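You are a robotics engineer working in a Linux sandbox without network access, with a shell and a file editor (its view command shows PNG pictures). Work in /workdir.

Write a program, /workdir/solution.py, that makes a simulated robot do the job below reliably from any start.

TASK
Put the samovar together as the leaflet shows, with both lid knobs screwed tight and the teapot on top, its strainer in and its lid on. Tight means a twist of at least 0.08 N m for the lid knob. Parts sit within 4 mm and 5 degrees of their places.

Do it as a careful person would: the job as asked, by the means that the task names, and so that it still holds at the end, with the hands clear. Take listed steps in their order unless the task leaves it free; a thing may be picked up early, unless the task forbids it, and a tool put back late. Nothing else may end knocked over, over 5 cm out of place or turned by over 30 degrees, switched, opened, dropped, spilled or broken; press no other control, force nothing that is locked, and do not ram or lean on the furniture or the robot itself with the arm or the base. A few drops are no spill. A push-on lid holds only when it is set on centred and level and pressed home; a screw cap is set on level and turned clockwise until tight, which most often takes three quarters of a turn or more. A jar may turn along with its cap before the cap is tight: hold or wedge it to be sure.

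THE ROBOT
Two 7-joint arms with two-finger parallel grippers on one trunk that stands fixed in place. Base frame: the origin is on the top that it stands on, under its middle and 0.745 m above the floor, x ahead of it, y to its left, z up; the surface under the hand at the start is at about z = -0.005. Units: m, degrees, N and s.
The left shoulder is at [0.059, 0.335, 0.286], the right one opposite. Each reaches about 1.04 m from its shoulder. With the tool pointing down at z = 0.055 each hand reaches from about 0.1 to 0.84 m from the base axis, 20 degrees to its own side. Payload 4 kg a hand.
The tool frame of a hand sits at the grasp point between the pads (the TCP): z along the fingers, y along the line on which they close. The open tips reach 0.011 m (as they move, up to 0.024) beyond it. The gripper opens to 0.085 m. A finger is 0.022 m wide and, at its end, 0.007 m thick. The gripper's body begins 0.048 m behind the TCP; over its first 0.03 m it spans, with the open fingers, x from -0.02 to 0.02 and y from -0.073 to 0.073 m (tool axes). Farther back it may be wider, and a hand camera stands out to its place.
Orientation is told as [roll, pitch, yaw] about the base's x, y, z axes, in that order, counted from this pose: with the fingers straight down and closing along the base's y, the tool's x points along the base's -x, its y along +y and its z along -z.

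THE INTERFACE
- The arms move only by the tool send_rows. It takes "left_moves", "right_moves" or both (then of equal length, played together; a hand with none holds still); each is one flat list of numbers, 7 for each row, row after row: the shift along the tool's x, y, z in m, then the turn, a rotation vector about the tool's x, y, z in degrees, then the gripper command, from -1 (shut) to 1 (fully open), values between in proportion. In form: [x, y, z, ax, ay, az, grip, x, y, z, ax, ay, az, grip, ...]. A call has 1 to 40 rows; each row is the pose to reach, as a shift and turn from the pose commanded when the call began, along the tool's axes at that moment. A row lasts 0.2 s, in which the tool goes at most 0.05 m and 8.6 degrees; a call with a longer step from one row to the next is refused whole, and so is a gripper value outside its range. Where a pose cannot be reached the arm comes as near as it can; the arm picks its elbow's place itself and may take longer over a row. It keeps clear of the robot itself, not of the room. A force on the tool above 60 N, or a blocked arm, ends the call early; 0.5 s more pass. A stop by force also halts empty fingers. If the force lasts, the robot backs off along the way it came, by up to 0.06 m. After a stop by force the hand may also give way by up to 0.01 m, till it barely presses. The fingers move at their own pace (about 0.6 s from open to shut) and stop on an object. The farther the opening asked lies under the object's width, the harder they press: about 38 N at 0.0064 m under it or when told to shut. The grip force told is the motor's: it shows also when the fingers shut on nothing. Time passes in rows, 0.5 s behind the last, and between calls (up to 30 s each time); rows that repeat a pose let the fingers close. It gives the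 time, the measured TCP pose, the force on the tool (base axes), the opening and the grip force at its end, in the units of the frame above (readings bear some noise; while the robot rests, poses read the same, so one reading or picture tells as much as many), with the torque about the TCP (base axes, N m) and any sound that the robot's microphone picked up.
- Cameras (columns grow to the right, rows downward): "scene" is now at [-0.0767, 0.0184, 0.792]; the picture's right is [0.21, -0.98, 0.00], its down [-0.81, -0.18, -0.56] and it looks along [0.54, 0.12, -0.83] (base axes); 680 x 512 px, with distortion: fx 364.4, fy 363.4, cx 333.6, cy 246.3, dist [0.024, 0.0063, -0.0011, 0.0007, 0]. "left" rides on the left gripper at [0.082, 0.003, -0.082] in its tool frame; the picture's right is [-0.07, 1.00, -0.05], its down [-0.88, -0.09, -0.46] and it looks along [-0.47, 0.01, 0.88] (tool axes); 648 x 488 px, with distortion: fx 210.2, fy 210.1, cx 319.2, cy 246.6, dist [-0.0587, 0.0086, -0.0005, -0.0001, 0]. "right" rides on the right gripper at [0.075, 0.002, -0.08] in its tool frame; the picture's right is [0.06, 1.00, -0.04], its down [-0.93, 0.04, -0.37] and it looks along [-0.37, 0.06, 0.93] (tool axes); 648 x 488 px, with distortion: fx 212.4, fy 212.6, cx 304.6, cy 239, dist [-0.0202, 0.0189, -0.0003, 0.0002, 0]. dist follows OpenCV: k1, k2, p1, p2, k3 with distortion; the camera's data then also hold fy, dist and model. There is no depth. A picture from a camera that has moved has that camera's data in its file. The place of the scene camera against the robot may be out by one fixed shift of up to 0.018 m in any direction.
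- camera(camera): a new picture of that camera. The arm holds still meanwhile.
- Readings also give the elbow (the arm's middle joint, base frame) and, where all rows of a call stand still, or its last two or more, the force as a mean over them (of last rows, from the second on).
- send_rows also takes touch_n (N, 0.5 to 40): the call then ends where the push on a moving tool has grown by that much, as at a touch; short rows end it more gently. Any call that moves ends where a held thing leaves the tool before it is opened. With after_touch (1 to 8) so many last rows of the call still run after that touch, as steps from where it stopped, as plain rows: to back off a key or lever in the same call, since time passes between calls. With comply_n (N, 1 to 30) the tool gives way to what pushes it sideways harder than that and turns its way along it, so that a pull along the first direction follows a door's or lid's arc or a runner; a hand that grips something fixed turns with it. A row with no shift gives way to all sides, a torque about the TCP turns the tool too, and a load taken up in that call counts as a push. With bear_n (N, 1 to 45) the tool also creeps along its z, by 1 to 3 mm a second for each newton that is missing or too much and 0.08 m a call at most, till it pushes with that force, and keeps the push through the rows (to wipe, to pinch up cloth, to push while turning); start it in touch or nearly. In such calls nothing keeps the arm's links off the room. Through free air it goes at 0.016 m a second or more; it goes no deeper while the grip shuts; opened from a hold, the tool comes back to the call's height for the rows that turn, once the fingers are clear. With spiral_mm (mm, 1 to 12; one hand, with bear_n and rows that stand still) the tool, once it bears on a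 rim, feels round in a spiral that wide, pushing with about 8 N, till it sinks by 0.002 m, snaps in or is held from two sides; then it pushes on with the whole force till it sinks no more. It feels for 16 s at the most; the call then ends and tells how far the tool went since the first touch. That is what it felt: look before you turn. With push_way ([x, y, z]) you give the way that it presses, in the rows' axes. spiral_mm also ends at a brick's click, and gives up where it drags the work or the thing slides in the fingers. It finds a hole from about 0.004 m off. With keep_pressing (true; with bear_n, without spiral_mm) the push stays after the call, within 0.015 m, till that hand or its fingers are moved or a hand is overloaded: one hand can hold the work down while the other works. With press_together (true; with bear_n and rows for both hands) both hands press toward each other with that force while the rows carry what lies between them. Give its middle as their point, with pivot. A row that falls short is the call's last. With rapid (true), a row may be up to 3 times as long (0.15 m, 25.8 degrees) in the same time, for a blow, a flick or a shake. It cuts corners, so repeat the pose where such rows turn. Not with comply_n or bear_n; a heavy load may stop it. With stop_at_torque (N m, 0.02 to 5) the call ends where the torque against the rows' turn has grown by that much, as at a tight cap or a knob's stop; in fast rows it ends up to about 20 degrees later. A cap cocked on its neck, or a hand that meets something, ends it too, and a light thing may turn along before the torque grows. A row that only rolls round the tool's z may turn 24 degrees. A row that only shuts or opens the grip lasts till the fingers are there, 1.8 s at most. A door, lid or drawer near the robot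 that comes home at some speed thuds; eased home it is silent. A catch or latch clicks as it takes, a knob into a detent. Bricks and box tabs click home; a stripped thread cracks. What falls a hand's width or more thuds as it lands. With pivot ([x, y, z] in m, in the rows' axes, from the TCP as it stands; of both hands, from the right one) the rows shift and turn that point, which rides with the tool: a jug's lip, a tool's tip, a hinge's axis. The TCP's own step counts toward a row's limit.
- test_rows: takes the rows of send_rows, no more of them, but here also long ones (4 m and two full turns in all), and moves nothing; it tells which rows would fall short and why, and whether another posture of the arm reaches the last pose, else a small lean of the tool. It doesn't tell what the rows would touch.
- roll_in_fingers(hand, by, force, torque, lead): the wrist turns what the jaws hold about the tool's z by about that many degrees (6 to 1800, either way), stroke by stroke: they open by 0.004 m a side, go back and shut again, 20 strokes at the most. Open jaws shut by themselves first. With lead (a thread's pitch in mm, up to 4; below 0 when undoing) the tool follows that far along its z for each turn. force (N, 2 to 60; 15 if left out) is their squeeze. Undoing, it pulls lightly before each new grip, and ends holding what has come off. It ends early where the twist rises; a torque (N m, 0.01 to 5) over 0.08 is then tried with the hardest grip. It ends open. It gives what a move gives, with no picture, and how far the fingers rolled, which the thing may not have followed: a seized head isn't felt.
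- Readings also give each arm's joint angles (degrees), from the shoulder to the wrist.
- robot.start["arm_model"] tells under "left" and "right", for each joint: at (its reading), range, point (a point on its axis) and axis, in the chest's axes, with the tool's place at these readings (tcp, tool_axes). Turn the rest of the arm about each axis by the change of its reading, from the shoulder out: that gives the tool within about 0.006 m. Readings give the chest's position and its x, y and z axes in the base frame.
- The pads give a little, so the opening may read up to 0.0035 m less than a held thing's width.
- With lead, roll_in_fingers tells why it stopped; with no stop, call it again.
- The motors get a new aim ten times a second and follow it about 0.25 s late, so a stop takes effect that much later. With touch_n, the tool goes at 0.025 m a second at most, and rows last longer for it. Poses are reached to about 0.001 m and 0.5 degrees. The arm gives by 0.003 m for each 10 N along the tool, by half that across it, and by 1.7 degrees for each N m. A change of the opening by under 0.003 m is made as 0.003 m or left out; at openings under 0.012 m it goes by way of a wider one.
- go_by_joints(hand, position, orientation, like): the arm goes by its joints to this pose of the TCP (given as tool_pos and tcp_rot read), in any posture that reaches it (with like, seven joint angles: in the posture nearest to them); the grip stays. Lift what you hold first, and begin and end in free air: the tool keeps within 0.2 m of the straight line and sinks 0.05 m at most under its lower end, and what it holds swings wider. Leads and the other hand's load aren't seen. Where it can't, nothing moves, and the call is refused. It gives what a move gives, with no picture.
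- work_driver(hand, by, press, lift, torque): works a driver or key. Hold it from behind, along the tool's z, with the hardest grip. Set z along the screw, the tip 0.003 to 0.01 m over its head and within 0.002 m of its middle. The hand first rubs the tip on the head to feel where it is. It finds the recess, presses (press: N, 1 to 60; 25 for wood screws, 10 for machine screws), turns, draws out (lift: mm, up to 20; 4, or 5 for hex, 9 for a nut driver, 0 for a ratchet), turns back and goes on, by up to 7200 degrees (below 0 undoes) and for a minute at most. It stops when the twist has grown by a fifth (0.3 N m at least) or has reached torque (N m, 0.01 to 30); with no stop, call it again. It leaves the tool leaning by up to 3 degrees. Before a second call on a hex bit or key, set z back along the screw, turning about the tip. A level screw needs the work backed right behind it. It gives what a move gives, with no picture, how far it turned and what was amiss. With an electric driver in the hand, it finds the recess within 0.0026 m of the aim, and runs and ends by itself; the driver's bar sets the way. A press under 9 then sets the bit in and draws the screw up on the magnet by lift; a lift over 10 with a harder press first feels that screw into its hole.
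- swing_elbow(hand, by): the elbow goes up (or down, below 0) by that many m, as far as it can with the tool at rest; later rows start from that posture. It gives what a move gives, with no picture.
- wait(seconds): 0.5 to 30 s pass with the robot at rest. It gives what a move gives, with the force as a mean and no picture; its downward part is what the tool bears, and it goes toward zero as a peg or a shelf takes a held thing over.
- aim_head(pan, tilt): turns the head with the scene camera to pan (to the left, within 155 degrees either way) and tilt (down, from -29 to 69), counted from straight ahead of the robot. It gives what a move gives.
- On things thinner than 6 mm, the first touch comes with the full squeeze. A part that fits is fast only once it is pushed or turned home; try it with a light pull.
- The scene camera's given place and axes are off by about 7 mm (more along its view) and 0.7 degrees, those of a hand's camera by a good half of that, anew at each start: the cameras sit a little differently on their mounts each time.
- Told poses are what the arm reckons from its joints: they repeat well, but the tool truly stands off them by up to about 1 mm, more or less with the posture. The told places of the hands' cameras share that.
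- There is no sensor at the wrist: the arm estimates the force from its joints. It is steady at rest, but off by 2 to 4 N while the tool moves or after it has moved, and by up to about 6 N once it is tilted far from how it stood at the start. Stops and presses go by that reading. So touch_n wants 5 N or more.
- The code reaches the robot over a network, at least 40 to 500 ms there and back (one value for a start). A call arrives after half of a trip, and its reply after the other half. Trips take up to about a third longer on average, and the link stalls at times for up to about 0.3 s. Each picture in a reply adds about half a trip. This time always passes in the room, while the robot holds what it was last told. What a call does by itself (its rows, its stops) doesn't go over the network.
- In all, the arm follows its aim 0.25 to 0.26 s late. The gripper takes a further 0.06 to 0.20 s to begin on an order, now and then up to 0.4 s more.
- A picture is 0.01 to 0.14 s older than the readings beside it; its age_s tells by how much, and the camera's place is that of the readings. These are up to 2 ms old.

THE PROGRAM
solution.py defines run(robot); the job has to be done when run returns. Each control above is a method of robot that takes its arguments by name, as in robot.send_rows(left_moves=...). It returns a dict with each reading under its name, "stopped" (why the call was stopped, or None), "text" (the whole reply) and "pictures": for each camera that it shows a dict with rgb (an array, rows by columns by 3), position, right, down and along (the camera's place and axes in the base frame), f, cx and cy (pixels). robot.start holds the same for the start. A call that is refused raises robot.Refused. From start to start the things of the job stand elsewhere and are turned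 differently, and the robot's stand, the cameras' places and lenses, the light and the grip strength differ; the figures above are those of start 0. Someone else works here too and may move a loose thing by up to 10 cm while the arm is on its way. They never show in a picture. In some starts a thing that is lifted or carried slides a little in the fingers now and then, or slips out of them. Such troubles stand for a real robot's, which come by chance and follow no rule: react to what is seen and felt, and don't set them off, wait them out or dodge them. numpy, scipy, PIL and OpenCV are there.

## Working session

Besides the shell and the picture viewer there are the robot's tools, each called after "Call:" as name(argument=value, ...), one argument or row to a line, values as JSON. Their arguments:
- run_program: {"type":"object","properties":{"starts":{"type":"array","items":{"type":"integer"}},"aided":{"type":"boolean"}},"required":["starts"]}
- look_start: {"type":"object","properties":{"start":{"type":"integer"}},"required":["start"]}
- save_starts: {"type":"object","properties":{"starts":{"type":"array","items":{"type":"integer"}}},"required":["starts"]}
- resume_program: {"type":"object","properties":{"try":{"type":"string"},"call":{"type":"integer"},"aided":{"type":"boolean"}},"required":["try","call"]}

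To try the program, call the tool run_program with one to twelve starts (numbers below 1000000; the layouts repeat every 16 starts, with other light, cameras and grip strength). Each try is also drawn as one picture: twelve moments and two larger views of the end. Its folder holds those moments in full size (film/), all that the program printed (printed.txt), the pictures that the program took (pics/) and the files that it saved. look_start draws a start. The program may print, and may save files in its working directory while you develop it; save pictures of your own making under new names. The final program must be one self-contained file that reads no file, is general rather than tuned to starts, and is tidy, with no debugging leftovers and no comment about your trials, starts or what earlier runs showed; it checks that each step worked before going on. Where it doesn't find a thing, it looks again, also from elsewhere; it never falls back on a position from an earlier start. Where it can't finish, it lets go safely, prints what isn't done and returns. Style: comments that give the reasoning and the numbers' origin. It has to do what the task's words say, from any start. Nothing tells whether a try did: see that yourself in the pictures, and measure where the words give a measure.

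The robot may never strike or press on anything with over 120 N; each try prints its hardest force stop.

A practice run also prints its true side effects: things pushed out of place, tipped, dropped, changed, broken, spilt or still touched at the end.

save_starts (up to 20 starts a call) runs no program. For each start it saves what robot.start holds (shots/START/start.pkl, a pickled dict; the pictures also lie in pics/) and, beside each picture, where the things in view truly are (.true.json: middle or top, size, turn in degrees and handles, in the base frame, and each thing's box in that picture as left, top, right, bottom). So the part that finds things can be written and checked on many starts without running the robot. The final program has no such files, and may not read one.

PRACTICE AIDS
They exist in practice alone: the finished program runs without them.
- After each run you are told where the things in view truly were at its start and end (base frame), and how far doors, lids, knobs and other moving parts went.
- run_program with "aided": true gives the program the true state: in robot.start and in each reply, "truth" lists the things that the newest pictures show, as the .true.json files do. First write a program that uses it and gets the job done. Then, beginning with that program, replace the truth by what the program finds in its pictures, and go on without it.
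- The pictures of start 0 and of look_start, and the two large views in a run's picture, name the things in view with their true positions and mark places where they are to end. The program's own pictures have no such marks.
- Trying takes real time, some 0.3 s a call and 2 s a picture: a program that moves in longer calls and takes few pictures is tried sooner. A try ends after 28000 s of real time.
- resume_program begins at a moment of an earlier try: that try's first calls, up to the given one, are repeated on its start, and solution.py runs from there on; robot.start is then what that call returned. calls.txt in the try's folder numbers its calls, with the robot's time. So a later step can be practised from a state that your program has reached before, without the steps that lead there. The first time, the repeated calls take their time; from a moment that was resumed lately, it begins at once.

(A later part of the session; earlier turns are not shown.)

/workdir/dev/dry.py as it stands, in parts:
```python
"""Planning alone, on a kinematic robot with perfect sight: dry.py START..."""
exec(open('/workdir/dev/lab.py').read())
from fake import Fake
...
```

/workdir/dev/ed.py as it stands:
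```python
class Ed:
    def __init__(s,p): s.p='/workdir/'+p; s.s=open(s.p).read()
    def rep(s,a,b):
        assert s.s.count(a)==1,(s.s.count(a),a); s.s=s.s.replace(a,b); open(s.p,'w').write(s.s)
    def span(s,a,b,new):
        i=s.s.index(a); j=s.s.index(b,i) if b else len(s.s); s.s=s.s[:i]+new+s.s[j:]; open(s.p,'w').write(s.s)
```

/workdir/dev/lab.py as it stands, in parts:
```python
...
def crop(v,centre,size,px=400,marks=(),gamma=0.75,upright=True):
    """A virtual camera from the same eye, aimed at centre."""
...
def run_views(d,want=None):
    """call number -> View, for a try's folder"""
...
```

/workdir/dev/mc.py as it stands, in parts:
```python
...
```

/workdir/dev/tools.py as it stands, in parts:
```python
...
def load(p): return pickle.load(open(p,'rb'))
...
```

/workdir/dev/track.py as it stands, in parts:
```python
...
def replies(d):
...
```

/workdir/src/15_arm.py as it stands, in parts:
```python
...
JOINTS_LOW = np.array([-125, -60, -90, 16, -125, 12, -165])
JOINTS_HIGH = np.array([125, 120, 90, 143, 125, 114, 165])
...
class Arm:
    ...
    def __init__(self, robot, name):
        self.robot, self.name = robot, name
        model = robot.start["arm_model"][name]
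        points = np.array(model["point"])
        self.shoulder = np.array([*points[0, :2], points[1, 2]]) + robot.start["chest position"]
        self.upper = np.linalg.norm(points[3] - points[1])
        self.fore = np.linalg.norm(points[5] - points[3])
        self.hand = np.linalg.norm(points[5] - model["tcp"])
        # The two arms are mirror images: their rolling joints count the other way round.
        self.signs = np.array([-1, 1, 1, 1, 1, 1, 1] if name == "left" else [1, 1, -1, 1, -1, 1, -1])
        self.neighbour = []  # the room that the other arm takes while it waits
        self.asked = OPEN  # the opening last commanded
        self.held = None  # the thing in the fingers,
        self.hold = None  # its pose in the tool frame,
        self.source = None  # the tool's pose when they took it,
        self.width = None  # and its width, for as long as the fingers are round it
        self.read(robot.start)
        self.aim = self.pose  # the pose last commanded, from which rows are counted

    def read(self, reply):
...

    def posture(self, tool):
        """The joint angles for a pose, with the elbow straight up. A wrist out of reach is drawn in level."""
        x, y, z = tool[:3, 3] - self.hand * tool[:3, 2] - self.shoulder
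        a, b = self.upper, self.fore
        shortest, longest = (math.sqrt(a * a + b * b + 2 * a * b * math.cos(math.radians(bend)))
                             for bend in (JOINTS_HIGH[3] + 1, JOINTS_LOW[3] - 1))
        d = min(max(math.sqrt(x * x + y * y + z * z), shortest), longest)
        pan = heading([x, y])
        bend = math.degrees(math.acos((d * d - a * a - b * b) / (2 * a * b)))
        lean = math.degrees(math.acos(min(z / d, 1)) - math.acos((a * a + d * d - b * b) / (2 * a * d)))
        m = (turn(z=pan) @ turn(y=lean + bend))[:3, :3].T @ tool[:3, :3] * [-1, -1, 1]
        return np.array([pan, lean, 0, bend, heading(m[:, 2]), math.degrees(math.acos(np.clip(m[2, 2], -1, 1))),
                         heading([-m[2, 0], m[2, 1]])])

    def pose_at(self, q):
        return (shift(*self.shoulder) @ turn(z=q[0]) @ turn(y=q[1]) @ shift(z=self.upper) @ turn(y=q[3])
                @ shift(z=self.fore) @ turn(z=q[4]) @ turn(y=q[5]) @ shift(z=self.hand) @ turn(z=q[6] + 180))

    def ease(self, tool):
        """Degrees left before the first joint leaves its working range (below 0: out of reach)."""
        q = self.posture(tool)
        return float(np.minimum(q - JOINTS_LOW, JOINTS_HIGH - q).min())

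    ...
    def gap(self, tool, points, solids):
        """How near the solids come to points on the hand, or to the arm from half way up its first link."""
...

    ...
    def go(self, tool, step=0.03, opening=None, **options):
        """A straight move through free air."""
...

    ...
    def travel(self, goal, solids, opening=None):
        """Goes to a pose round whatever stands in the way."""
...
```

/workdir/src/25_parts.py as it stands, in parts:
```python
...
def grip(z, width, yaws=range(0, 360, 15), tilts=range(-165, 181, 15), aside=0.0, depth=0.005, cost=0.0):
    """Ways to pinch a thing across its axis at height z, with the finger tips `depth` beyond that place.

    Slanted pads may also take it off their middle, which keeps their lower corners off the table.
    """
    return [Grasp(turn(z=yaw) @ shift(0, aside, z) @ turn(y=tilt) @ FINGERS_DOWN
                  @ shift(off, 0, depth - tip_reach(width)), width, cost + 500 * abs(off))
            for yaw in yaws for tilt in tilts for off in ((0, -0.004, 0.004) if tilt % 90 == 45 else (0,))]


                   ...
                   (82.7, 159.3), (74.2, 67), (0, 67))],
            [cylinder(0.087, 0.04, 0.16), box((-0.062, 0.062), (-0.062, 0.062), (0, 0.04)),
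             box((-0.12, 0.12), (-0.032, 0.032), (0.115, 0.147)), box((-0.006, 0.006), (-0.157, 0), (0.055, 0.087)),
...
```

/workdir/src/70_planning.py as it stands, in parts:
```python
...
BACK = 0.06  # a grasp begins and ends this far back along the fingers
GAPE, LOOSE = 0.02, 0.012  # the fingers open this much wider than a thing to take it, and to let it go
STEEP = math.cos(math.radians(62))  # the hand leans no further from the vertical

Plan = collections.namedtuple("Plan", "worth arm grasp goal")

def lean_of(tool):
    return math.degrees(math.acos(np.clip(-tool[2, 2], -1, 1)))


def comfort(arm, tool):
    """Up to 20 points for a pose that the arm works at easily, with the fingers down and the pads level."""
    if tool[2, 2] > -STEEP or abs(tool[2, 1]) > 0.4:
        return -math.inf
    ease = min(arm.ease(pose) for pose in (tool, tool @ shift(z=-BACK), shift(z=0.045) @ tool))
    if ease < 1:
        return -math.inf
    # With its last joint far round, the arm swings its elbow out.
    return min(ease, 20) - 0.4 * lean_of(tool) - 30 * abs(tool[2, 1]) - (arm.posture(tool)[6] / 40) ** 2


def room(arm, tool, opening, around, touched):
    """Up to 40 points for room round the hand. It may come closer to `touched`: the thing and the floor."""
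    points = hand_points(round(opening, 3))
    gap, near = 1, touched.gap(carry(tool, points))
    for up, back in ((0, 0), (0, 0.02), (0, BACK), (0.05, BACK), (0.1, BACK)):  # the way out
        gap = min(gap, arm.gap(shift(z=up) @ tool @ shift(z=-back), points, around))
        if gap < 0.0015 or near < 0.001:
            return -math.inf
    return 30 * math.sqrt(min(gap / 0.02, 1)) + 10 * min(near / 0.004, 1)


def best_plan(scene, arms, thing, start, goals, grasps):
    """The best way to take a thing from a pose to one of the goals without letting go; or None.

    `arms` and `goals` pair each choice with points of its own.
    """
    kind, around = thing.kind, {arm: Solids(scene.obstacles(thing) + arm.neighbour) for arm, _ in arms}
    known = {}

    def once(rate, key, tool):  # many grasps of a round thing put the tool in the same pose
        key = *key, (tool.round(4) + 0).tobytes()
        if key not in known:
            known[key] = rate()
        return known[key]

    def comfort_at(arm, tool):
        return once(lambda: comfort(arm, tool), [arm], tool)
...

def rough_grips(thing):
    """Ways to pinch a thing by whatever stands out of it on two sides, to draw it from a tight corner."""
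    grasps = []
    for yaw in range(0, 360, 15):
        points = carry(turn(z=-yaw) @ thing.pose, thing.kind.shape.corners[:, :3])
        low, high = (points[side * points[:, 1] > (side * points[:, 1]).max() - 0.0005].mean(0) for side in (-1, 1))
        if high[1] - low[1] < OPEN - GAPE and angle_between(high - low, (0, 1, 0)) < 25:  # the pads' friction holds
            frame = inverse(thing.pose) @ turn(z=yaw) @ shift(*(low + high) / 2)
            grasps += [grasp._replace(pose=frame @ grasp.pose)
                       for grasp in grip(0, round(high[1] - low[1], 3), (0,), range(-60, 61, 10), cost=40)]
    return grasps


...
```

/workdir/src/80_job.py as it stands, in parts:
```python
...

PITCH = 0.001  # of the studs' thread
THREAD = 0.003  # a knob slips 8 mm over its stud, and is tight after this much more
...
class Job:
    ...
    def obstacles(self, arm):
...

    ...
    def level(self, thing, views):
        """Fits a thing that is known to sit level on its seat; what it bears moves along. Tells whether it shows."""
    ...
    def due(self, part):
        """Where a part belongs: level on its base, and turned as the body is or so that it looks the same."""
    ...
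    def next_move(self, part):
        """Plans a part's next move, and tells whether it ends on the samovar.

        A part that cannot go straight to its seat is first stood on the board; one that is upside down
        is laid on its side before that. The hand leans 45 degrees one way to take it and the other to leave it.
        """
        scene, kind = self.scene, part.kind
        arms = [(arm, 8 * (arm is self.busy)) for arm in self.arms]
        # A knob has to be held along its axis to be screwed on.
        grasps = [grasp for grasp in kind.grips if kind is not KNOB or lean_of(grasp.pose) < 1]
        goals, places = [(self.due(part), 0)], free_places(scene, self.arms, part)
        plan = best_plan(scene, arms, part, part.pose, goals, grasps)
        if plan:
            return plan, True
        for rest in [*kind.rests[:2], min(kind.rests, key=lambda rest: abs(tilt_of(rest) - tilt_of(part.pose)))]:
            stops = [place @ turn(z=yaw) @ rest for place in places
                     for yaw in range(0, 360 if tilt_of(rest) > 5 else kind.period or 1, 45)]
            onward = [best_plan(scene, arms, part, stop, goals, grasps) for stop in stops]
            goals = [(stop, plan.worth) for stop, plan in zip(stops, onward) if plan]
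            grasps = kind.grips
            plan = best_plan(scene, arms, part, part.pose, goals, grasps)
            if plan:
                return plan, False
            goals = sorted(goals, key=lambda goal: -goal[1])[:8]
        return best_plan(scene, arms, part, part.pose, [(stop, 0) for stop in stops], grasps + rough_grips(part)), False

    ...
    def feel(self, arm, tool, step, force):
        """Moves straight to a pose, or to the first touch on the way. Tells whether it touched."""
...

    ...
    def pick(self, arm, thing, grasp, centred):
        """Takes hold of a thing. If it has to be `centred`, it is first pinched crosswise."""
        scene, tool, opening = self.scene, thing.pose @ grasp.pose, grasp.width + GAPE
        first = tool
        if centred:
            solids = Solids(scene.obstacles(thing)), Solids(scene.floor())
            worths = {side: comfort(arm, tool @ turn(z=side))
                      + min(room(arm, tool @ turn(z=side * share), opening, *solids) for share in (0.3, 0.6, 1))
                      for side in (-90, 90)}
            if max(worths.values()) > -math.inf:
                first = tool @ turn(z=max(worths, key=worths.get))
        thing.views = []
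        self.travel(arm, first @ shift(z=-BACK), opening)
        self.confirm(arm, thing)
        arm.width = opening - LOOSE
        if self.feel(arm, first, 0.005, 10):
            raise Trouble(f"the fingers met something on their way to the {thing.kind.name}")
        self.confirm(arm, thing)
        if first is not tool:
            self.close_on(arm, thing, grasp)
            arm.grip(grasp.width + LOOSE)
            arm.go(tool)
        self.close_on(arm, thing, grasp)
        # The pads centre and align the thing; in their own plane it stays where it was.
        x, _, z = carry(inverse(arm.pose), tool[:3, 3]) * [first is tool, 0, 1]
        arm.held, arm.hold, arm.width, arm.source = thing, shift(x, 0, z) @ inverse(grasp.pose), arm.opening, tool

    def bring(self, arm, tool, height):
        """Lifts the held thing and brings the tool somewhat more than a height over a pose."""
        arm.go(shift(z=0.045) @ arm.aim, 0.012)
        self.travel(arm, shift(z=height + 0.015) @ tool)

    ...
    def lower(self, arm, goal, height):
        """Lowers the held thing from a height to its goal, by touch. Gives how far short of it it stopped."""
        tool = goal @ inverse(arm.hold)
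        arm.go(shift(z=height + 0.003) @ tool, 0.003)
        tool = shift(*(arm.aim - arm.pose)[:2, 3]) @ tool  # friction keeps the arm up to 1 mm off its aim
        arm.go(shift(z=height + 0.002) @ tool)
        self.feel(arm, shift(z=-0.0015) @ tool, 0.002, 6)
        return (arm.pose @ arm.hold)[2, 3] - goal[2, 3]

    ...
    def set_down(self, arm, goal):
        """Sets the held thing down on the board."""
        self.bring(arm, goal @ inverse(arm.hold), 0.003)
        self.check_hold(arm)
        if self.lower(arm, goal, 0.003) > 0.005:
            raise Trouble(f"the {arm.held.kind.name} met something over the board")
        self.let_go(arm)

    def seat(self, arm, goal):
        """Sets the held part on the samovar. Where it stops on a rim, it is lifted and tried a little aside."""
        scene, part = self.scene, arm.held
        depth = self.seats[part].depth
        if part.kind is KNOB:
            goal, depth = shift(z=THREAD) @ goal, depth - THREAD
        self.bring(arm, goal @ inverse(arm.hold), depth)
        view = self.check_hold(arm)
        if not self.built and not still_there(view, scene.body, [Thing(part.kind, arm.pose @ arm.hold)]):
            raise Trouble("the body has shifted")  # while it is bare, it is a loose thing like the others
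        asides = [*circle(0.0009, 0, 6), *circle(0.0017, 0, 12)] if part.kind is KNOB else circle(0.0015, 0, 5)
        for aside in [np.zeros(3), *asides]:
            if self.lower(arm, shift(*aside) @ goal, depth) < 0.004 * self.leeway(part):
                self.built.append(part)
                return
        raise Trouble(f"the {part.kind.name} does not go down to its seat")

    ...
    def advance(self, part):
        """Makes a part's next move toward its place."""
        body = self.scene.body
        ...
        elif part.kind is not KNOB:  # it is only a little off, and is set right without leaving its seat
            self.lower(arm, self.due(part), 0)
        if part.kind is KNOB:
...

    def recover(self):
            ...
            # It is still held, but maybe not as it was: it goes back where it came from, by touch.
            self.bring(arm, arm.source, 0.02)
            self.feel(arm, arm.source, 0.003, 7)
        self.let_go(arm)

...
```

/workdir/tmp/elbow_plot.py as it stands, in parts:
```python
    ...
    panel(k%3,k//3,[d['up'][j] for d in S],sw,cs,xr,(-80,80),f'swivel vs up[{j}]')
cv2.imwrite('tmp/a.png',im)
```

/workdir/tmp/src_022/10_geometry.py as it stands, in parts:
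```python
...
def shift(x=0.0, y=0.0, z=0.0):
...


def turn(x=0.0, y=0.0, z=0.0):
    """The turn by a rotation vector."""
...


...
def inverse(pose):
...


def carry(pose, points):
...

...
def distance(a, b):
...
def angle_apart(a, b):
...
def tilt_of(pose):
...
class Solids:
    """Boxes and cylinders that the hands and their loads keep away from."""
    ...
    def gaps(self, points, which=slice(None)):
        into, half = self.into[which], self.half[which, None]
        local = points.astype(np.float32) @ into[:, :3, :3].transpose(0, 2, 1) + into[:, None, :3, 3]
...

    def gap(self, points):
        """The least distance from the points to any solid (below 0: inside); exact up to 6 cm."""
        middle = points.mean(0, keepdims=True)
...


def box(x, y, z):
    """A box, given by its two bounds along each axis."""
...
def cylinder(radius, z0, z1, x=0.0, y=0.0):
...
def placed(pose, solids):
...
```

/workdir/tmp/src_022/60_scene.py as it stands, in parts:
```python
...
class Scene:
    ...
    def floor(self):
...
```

```bash
cd /workdir && export OMP_NUM_THREADS=1 OPENBLAS_NUM_THREADS=1 && cat > tmp/v.py <<'E'
exec(open('/workdir/dev/lab.py').read())
ims=[]
for s in (212,213):
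    ns=[n for n,name,kw,r in replies(f'runs/022_start{s}') if name=='camera'][-2:]
    V=run_views(f'runs/022_start{s}',set(ns)); B=load(sorted(glob.glob(f'runs/022_start{s}/state*.pkl'))[-1])['poses'][0]
    for n in ns[1:] if s==212 else ns:
        sq=lambda h,z:carry(B,np.vstack([np.linspace(a,b,30) for a,b in zip([(h,h,z),(h,-h,z),(-h,-h,z),(-h,h,z)],[(h,-h,z),(-h,-h,z),(-h,h,z),(h,h,z)])]))
        ims.append(crop(V[n],carry(B,[0,0,0.03]),0.2,520,[(sq(0.062,0),(0,255,0)),(sq(0.062,0.02),(0,0,255))]))
cv2.imwrite('tmp/a.png',np.hstack(ims))
E
python3 tmp/v.py
```

```text
(no output)
```

View /workdir/tmp/a.png

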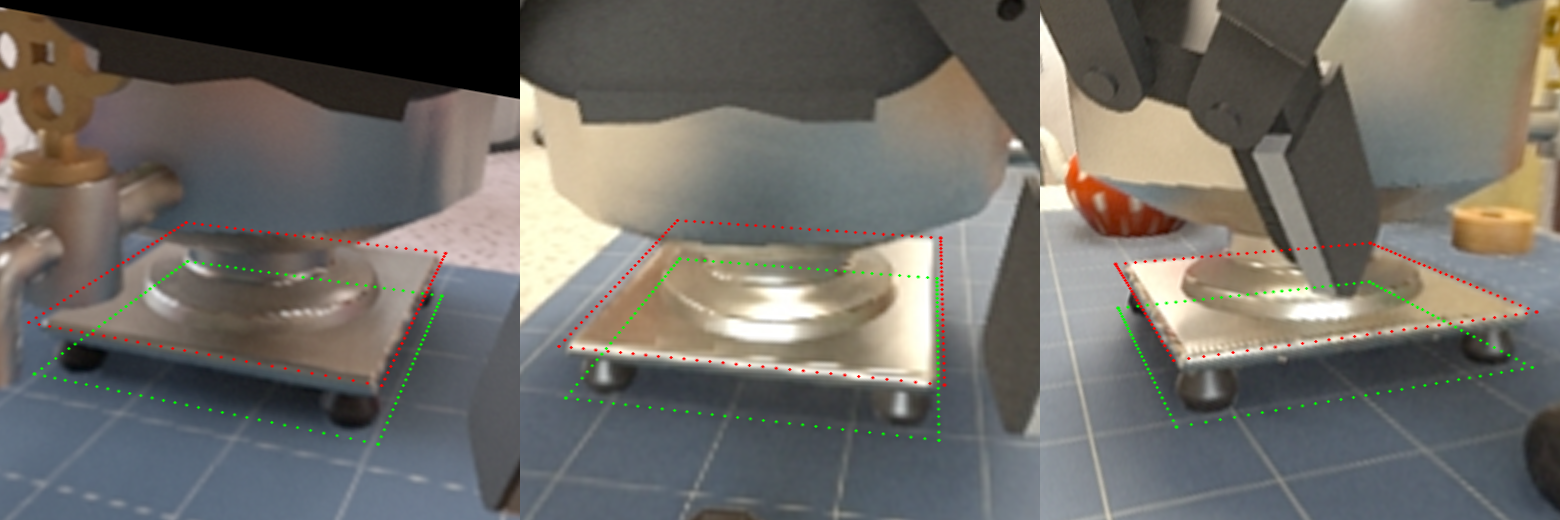

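```bash
cd /workdir && export OMP_NUM_THREADS=1 OPENBLAS_NUM_THREADS=1 && cat > tmp/e.py <<'E'
import sys; sys.path.insert(0,'/workdir/dev')
from ed import Ed
g=Ed('src/10_geometry.py')
g.span('        into, half = self.into[which]','    def gap(self, points):','''        """The distance of each point from each solid (below 0: inside)."""
        into, half, is_round = self.into[which], self.half[which], self.round[which, None]
        x, y, z = np.abs(into[:, :3, :3] @ points.T.astype(np.float32) + into[:, :3, 3:]).swapaxes(0, 1)
        out = np.array([np.where(is_round, np.sqrt(x * x + y * y), x), np.where(is_round, -1, y), z])
        out -= half.T[:, :, None]
        return np.sqrt((np.maximum(out, 0) ** 2).sum(0)) + np.minimum(out.max(0), 0)

''')
g.rep('"""The least distance from the points to any solid (below 0: inside); exact up to 6 cm."""','"""The least of these distances; exact up to 6 cm."""')
a=Ed('src/15_arm.py')
a.span('    def posture(self, tool):','    def pose_at(','''    def posture(self, tool):
        """The joint angles for one pose or many, with the elbow straight up. A wrist out of reach is drawn in."""
        x, y, z = (tool[..., :3, 3] - self.hand * tool[..., :3, 2] - self.shoulder).T
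        a, b = self.upper, self.fore
        least, most = (math.cos(math.radians(limit)) for limit in (JOINTS_HIGH[3] + 1, JOINTS_LOW[3] - 1))
        bend = np.arccos(np.clip((x * x + y * y + z * z - a * a - b * b) / (2 * a * b), least, most))
        ahead, aside = a + b * np.cos(bend), b * np.sin(bend)
        pan = np.arctan2(y, x)
        lean = np.arccos(np.minimum(z / np.hypot(ahead, aside), 1)) - np.arctan2(aside, ahead)
        u, v, w = tool[..., :3, :3].T.swapaxes(0, 1)  # the tool's axes, turned back into the forearm's frame
        u, v = np.cos(pan) * u + np.sin(pan) * v, np.cos(pan) * v - np.sin(pan) * u
        u, w = np.cos(lean + bend) * u - np.sin(lean + bend) * w, np.cos(lean + bend) * w + np.sin(lean + bend) * u
        return np.degrees([pan, lean, 0 * pan, bend, np.arctan2(v[2], u[2]), np.arctan2(np.hypot(u[2], v[2]), w[2]),
                           np.arctan2(-w[1], w[0])]).T

''')
a.rep("return float(np.minimum(q - JOINTS_LOW, JOINTS_HIGH - q).min())","return np.minimum(q - JOINTS_LOW, JOINTS_HIGH - q).min(-1)")
k=Ed('src/25_parts.py')
k.rep("[cylinder(0.087, 0.04, 0.16), box((-0.062, 0.062), (-0.062, 0.062), (0, 0.04)),","[cylinder(0.087, 0.08, 0.16), cylinder(0.077, 0.052, 0.08), cylinder(0.048, 0, 0.052),\n             box((-0.061, 0.061), (-0.061, 0.061), (0, 0.021)),")
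k.rep("if tilt % 90 == 45 else","if 30 <= tilt % 90 <= 60 else")
p=Ed('src/70_planning.py')
p.span('def lean_of(tool):','def room(','''def lean_of(tool):
    return np.degrees(np.arccos(np.clip(-tool[..., 2, 2], -1, 1)))


def comfort(arm, tools):
    """Up to 20 points for each pose that the arm works at easily, with the fingers down and the pads level."""
    points = np.full(len(tools), -math.inf)
    apt = (lean_of(tools) < STEEP) & (np.abs(tools[:, 2, 1]) < 0.4)
    tools = tools[apt]
    ease = np.min([arm.ease(poses) for poses in (tools, tools @ shift(z=-BACK), shift(z=LIFT) @ tools)], 0)
    # With its last joint far round, the arm swings its elbow out.
    points[apt] = (np.where(ease > 1, np.minimum(ease, 20), -math.inf) - 0.4 * lean_of(tools)
                   - 30 * np.abs(tools[:, 2, 1]) - (arm.posture(tools)[:, 6] / 40) ** 2)
    return points


''')
p.rep("STEEP = math.cos(math.radians(62))  # the hand leans no further from the vertical","LIFT = 0.045  # a thing is first lifted this far, which takes it out of any seat\nSTEEP = 62  # leaning further from the vertical, the hand would meet the table")
p.span('    known = {}\n','def rough_grips','''    rooms = {}  # many grasps of a round thing put the tool in the same pose

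    def room_at(arm, pose, grasp, wider):
        tool, opening = pose @ grasp.pose, grasp.width + wider
        key = arm, opening, (tool.round(4) + 0).tobytes()
        if key not in rooms:
            rooms[key] = room(arm, tool, opening, around[arm], Solids(scene.floor() + placed(pose, kind.solids)))
        return rooms[key]

    yaws = range(0, 360, kind.period or 15)
    ends = np.reshape([goal @ turn(z=yaw) for goal, _ in goals for yaw in yaws], (-1, 4, 4))
    bonuses = np.repeat([bonus for _, bonus in goals], len(yaws))
    tools, options = start @ np.array([grasp.pose for grasp in grasps]), []
    for arm, favour in arms:
        for grasp, tool, worth in zip(grasps, tools, comfort(arm, tools)):
            if worth > -math.inf:
                worth -= 40 * sum(tried is arm and distance(tool, earlier) < 0.025 and angle_apart(tool, earlier) < 35
                                  for tried, earlier in thing.tries)
                options.append((arm, grasp, worth + favour - grasp.cost + bonuses + comfort(arm, ends @ grasp.pose)))
    # Room is slow to reckon, so it is left out for all that could not win with its full 40 points at each end.
    best = Plan(-math.inf, None, None, None)
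    for arm, grasp, worths in sorted(options, key=lambda option: -option[2].max(initial=-math.inf)):
        if (worths + 80 > best.worth).any():
            worths += room_at(arm, start, grasp, GAPE)
            for k in itertools.takewhile(lambda k: worths[k] + 40 > best.worth, np.argsort(-worths)):
                worth = worths[k] + room_at(arm, ends[k], grasp, LOOSE)
                if worth > best.worth:
                    best = Plan(worth, arm, grasp, ends[k])
    return best if best.arm else None


''')
j=Ed('src/80_job.py')
j.rep("worths = {side: comfort(arm, tool @ turn(z=side))","worths = {side: comfort(arm, tool[None] @ turn(z=side))[0]")
j.rep('''        arm.held, arm.hold, arm.width, arm.source = thing, shift(x, 0, z) @ inverse(grasp.pose), arm.opening, tool
''','''        arm.held, arm.hold, arm.width = thing, shift(x, 0, z) @ inverse(grasp.pose), arm.opening
        arm.source = self.way_out(arm), tool

    def way_out(self, arm):
        """Where the held thing is free: straight above, or else back along the fingers, from under an overhang."""
        solids, points = self.obstacles(arm), arm.points()
        for back in (0, 0.03, 0.06, 0.09, 0.12):
            tool = shift(z=0.006 if back else LIFT) @ arm.aim @ shift(z=-back)
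            if all(arm.gap(shift(z=up) @ tool, points, solids) > 0.005 for up in (0, 0.03, 0.06, 0.09)):
                return tool
        return shift(z=LIFT) @ arm.aim
''')
j.rep("        arm.go(shift(z=0.045) @ arm.aim, 0.012)\n","        arm.go(self.way_out(arm), 0.012)\n")
j.rep('''            self.bring(arm, arm.source, 0.02)
            self.feel(arm, arm.source, 0.003, 7)''','''            self.bring(arm, arm.source[0])
            self.feel(arm, arm.source[1], 0.003, 7)''')
j.rep('''    def bring(self, arm, tool, height):
        """Lifts the held thing and brings the tool somewhat more than a height over a pose."""''','''    def bring(self, arm, tool):
        """Lifts the held thing and brings the tool to a pose."""''')
j.rep("        self.travel(arm, shift(z=height + 0.015) @ tool)","        self.travel(arm, tool)")
j.rep("self.bring(arm, goal @ inverse(arm.hold), 0.003)","self.bring(arm, shift(z=2 * SLIDE) @ goal @ inverse(arm.hold))")
j.rep("self.lower(arm, goal, 0.003) > 0.005","self.lower(arm, goal, SLIDE) > SLIDE")
j.rep("self.bring(arm, goal @ inverse(arm.hold), depth)","self.bring(arm, shift(z=depth + 2 * SLIDE) @ goal @ inverse(arm.hold))")
j.rep("self.lower(arm, shift(*aside) @ goal, depth) <","self.lower(arm, shift(*aside) @ goal, depth + SLIDE) <")
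j.rep('''        arm.go(shift(z=height + 0.003) @ tool, 0.003)''','''        arm.go(shift(z=height) @ tool, 0.003)''')
j.rep('''        arm.go(shift(z=height + 0.002) @ tool)''','''        arm.go(shift(z=height - 0.001) @ tool)''')
j.rep("self.lower(arm, self.due(part), 0)","self.lower(arm, self.due(part), 0.003)")
j.rep("PITCH = 0.001","SLIDE = 0.008  # a held thing may have slid down this far without being seen to\nPITCH = 0.001")
j.rep('''        thing.views = []
        self.travel(arm, first @ shift(z=-BACK), opening)''','''        thing.views = []
        thing.tries.append((arm, tool))
        self.travel(arm, first @ shift(z=-BACK), opening)''')
a.rep("self.source = None  # the tool's pose when they took it,","self.source = None  # the tool's way back to where they took it,")
E
python3 tmp/e.py
(timeout 570 python3 dev/mc.py 2 near 0 24 > tmp/o1.txt 2>&1 &) ; timeout 570 python3 dev/mc.py 2 near 24 24 > tmp/o2.txt 2>&1; sleep 5; cat tmp/o1.txt tmp/o2.txt
```

```text
0 13 [ 0.101 -0.062] [0.36 0.09] t90 h34 229s cpu21 lidb:r20/93w lidb:r0/90 lidb:r45/45 lidb:r0/0
1 7 [ 0.078 -0.025] [0.43 0.13] t90 h77 20s cpu16 <no hand can take the lid knob where it lies>
2 13 [-0.041  0.129] [ 0.34 -0.15] t90 h164 201s cpu13 lidb:l10/88w lidb:l30/60 lidb:l0/0
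3 12 [0.011 0.134] [ 0.29 -0.11] t90 h-17 215s cpu15 lidb:l30/69w lidb:l30/60 lidb:l0/0
4 11 [-0.148 -0.011] [ 0.52 -0.13] t180 h126 200s cpu9 lidb:r45/135 lidb:r30/60 lidb:r0/0
5 10 [ 0.04  -0.104] [0.42 0.02] t180 h138 212s cpu11 lidb:r45/135 lidb:l45/45 lidb:l0/0
6 7 [-0.055  0.083] [0.55 0.01] t90 h-130 239s cpu29 lidb:r30/97w lidb:l15/105 lidb:l45/45 lidb:l0/0
7 15 [ 0.105 -0.079] [0.36 0.05] t90 h-148 197s cpu15 lidb:r20/93w lidb:r30/60 lidb:r0/0
8 11 [ 0.095 -0.008] [0.34 0.03] t90 h56 27s cpu11 <no hand can take the lid knob where it lies>
9 6 [-0.027  0.115] [ 0.34 -0.15] t180 h112 248s cpu61 lidb:l30/150 lidb:l45/135 lidb:r30/60 lidb:r0/0
10 12 [0.036 0.132] [ 0.28 -0.09] t180 h142 219s cpu12 lidb:l30/150 lidb:r45/45 lidb:r0/0
11 2 [-0.118  0.001] [ 0.45 -0.1 ] t90 h152 163s cpu2 lidb:r45/45 lidb:r0/0
12 9 [ 0.08  -0.028] [ 0.29 -0.  ] t90 h-156 24s cpu11 <no hand can take the lid knob where it lies>
13 14 [ 0.083 -0.106] [0.38 0.13] t180 h126 206s cpu10 lidb:l30/150 lidb:r45/45 lidb:r0/0
14 2 [-0.081  0.097] [ 0.35 -0.13] t180 h127 198s cpu11 lidb:r45/135 lidb:r30/60 lidb:r0/0
15 14 [ 0.039 -0.089] [0.41 0.09] t180 h126 25s cpu68 <no hand can take the lid knob where it lies>
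16 8 [0.139 0.019] [0.38 0.1 ] t90 h41 24s cpu22 <no hand can take the lid knob where it lies>
17 11 [0.061 0.097] [ 0.29 -0.07] t180 h126 221s cpu10 lidb:l30/150 lidb:r45/45 lidb:r0/0
18 14 [-0.019 -0.091] [0.45 0.05] t90 h161 22s cpu11 <no hand can take the lid knob where it lies>
19 9 [ 0.082 -0.041] [0.3  0.01] t90 h162 26s cpu11 <no hand can take the lid knob where it lies>
20 14 [-0.036 -0.099] [0.47 0.04] t90 h2 200s cpu13 lidb:r30/117w lidb:r30/60 lidb:r0/0
21 4 [-0.1   -0.078] [ 0.53 -0.07] t180 h123 217s cpu11 lidb:l30/150 lidb:r45/45 lidb:r0/0
22 12 [ 0.138 -0.011] [0.3  0.09] t90 h75 27s cpu13 lidb:r30/105w <the right arm has no free way to [0.3  0.12 0.09]>
23 0 [-0.022 -0.105] [0.49 0.03] t90 h-78 22s cpu11 <no hand can take the lid knob where it lies>
24 6 [-0.096  0.065] [ 0.43 -0.16] t90 h-45 208s cpu9 lidb:r30/120 lidb:r30/60 lidb:r0/0
25 8 [0.087 0.   ] [0.43 0.12] t90 h-134 20s cpu23 <no hand can take the lid knob where it lies>
26 13 [-0.115 -0.036] [ 0.51 -0.07] t180 h136 204s cpu10 lidb:r45/135 lidb:r30/60 lidb:r0/0
27 0 [-0.039  0.14 ] [ 0.34 -0.16] t180 h133 209s cpu9 lidb:l30/150 lidb:r45/45 lidb:r0/0
28 10 [ 0.098 -0.087] [0.37 0.04] t180 h138 212s cpu11 lidb:l30/150 lidb:r45/45 lidb:r0/0
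29 14 [-0.111 -0.004] [ 0.46 -0.08] t90 h-133 214s cpu17 lidb:r40/66w lidb:r0/90 lidb:r30/60 lidb:r0/0
30 1 [-0.094  0.07 ] [ 0.44 -0.18] t180 h135 211s cpu11 lidb:r45/135 lidb:r30/60 lidb:r0/0
```

```bash
cd /workdir && export OMP_NUM_THREADS=1 OPENBLAS_NUM_THREADS=1 && pkill -f dev/mc.py; timeout -s INT 60 python3 dev/mc.py 2 near 31 1 2>&1 | tail -22 | cut -c1-170
```

```text
                                  ~~~~~~~~~~~~^^^^^^
  File "/workdir/src/80_job.py", line 282, in prepare
    plan, last = self.next_move(part)
                 ~~~~~~~~~~~~~~^^^^^^
  File "/workdir/src/80_job.py", line 270, in next_move
    onward = [best_plan(scene, arms, part, stop, goals, grasps) for stop in stops]
              ~~~~~~~~~^^^^^^^^^^^^^^^^^^^^^^^^^^^^^^^^^^^^^^^^
  File "/workdir/src/70_planning.py", line 64, in best_plan
    options.append((arm, grasp, worth + favour - grasp.cost + bonuses + comfort(arm, ends @ grasp.pose)))
                                                                        ~~~~~~~^^^^^^^^^^^^^^^^^^^^^^^^
  File "/workdir/src/70_planning.py", line 22, in comfort
    ease = np.min([arm.ease(poses) for poses in (tools, tools @ shift(z=-BACK), shift(z=LIFT) @ tools)], 0)
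                   ~~~~~~~~^^^^^^^
  File "/workdir/src/15_arm.py", line 98, in ease
    q = self.posture(tool)
  File "/workdir/src/15_arm.py", line 82, in posture
    bend = np.arccos(np.clip((x * x + y * y + z * z - a * a - b * b) / (2 * a * b), least, most))
                     ~~~~~~~^^^^^^^^^^^^^^^^^^^^^^^^^^^^^^^^^^^^^^^^^^^^^^^^^^^^^^^^^^^^^^^^^^^^
    def _clip_dispatcher(a, a_min=None, a_max=None, out=None, *, min=None,
    
KeyboardInterrupt
```

```bash
cd /workdir && export OMP_NUM_THREADS=1 OPENBLAS_NUM_THREADS=1 && python3 - <<'E'
import sys; sys.path.insert(0,'/workdir/dev')
from ed import Ed
j=Ed('src/80_job.py')
j.rep("key=lambda goal: -goal[1])[:8]","key=lambda goal: -goal[1])[:6]")
j.rep("for yaw in range(0, 360 if tilt_of(rest) > 5 else kind.period or 1, 45)]","for yaw in range(0, 360 if 5 < tilt_of(rest) < 175 else kind.period or 1, 45)]")
E
timeout -s INT 280 python3 dev/mc.py 2 near 31 1 2>&1 | tail -3 | cut -c1-170
(for k in 0 4; do timeout 280 python3 dev/mc.py $k far 200 10; done > tmp/o1.txt 2>&1 &) ; for k in 7 6; do timeout 240 python3 dev/mc.py $k far 300 10; done > tmp/o2.txt 2>&1; sleep 5; cat tmp/o1.txt tmp/o2.txt
```

```text
31 8 [0.113 0.051] [0.4  0.07] t180 h137 176s cpu113 lidb:l30/150 lidb:l30/150 lidb:l0/180 lidb:l0/180 lidb:l0/180 lidb:l0/180 <loops>
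Still running in the background as job /tmp/bash_jobs.1000/105ff878f166 (pid 5655).
```

```bash
cd /workdir && sleep 20; cat tmp/o1.txt tmp/o2.txt
```

```text
200 0 [ 0.137 -0.237] [0.46 0.24] t100 h-164 187s cpu29 tape:l10/97w tape:l5/105w tape:l5/105w tape:r5/105w tape:r5/105w tape:r0/100w <loops>
201 4 [0.325 0.145] [0.08 0.1 ] t100 h-39 25s cpu6 <no hand can take the tap handle where it lies>
202 2 [-0.048  0.085] [ 0.34 -0.1 ] t100 h29 24s cpu5 <no hand can take the tap handle where it lies>
203 5 [-0.13  -0.213] [0.63 0.01] t100 h-144 203s cpu20 tape:l5/105w tape:l5/105w tape:r5/105w tape:r5/105w tape:l5/105w tape:r5/105w <loops>
204 11 [-0.251 -0.225] [ 0.74 -0.04] t100 h-130 26s cpu3 <no hand can take the tap handle where it lies>
205 8 [-0.098  0.148] [ 0.6  -0.04] t100 h57 167s cpu52 tape:r5/105w tape:r5/105w tape:r5/105w tape:r5/105w tape:r0/100w tape:r5/105w <loops>
206 8 [-0.095  0.16 ] [ 0.6  -0.06] t100 h-151 156s cpu56 tape:r5/105w tape:r5/105w tape:r0/100w tape:r10/100w tape:r0/100w tape:r5/105w <loops>
207 1 [-0.006  0.114] [ 0.34 -0.16] t100 h-23 193s cpu33 tape:l20/114w tape:l20/114w tape:r10/107w tape:r5/105w tape:r5/105w tape:l5/105w <loops>
208 14 [-0.193 -0.188] [0.64 0.01] t100 h-13 207s cpu21 tape:l5/105w tape:r5/105w tape:r5/105w tape:l5/105w tape:r5/105w tape:r5/105w <loops>
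209 11 [0.201 0.064] [0.21 0.05] t100 h28 212s cpu25 tape:l10/97w tape:l5/105w tape:r5/105w tape:r5/105w tape:l5/105w tape:r5/105w <loops>
200 0 [ 0.137 -0.237] [0.46 0.24] t60 h-164 21s cpu9 <no hand can take the crown where it lies>
201 4 [ 0.016 -0.187] [0.53 0.09] t180 h123 96s cpu16 cron:l60/120w cron:r50/10
202 2 [-0.242  0.126] [ 0.43 -0.27] t60 h-105 22s cpu17 <no hand can take the crown where it lies>
203 5 [-0.13  -0.213] [0.63 0.01] t90 h-144 102s cpu10 cron:r30/120w cron:l60/0
204 11 [-0.251 -0.225] [ 0.74 -0.04] t60 h-129 25s cpu13 <no hand can take the crown where it lies>
205 8 [-0.23   0.088] [0.74 0.01] t180 h137 183s cpu80 cron:l15/165w cron:l15/165w cron:l15/165w cron:l15/165w cron:l15/165w cron:l60/120w <loops>
206 8 [-0.095  0.16 ] [ 0.6  -0.06] t180 h137 182s cpu76 cron:l0/180w cron:l0/180w cron:l0/180w cron:l0/180w cron:l0/180w cron:l30/150w <loops>
300 0 [ 0.049 -0.093] [0.43 0.07] t138 h-138 22s cpu12 <no hand can take the teapot lid where it lies>
301 3 [-0.253 -0.107] [ 0.68 -0.14] t138 h103 115s cpu27 tead:r3/135w tead:r48/90w tead:r20/15
302 12 [0.172 0.16 ] [ 0.16 -0.02] t138 h-26 140s cpu25 tead:r21/135w tead:l48/90w tead:r35/0
303 6 [-0.071  0.082] [ 0.4  -0.16] t138 h-129 228s cpu54 tead:l30/156w tead:l3/135w tead:l3/135w tead:r3/135w tead:l48/90w tead:r35/0 <loops>
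304 12 [ 0.334 -0.092] [0.22 0.28] t138 h-1 140s cpu27 tead:r12/150w tead:l48/90w tead:r35/0
305 5 [ 0.161 -0.065] [0.32 0.1 ] t138 h-29 124s cpu34 tead:r3/135w tead:l48/90w tead:r35/0
306 13 [-0.168 -0.188] [0.65 0.01] t138 h81 196s cpu48 tead:l3/135w tead:l3/135w tead:r3/135w tead:l48/90w tead:r35/0
300 0 [ 0.049 -0.093] [0.43 0.07] t180 h133 22s cpu16 <no hand can take the strainer where it lies>
301 3 [-0.253 -0.107] [ 0.68 -0.14] t75 h103 61s cpu3 strr:r45/30
302 12 [0.172 0.16 ] [ 0.16 -0.02] t180 h142 181s cpu73 strr:l0/180 strr:l0/180 strr:l0/180 strr:l0/180 strr:l0/180 strr:l0/180 <loops>
303 6 [-0.331 -0.071] [ 0.69 -0.23] t180 h112 174s cpu62 strr:r0/180 strr:r0/180 strr:r0/180 strr:r0/180 strr:r0/180 strr:r0/180 <loops>
304 12 [ 0.334 -0.092] [0.22 0.28] t75 h-1 97s cpu16 strr:r15/90 strr:r45/30
```

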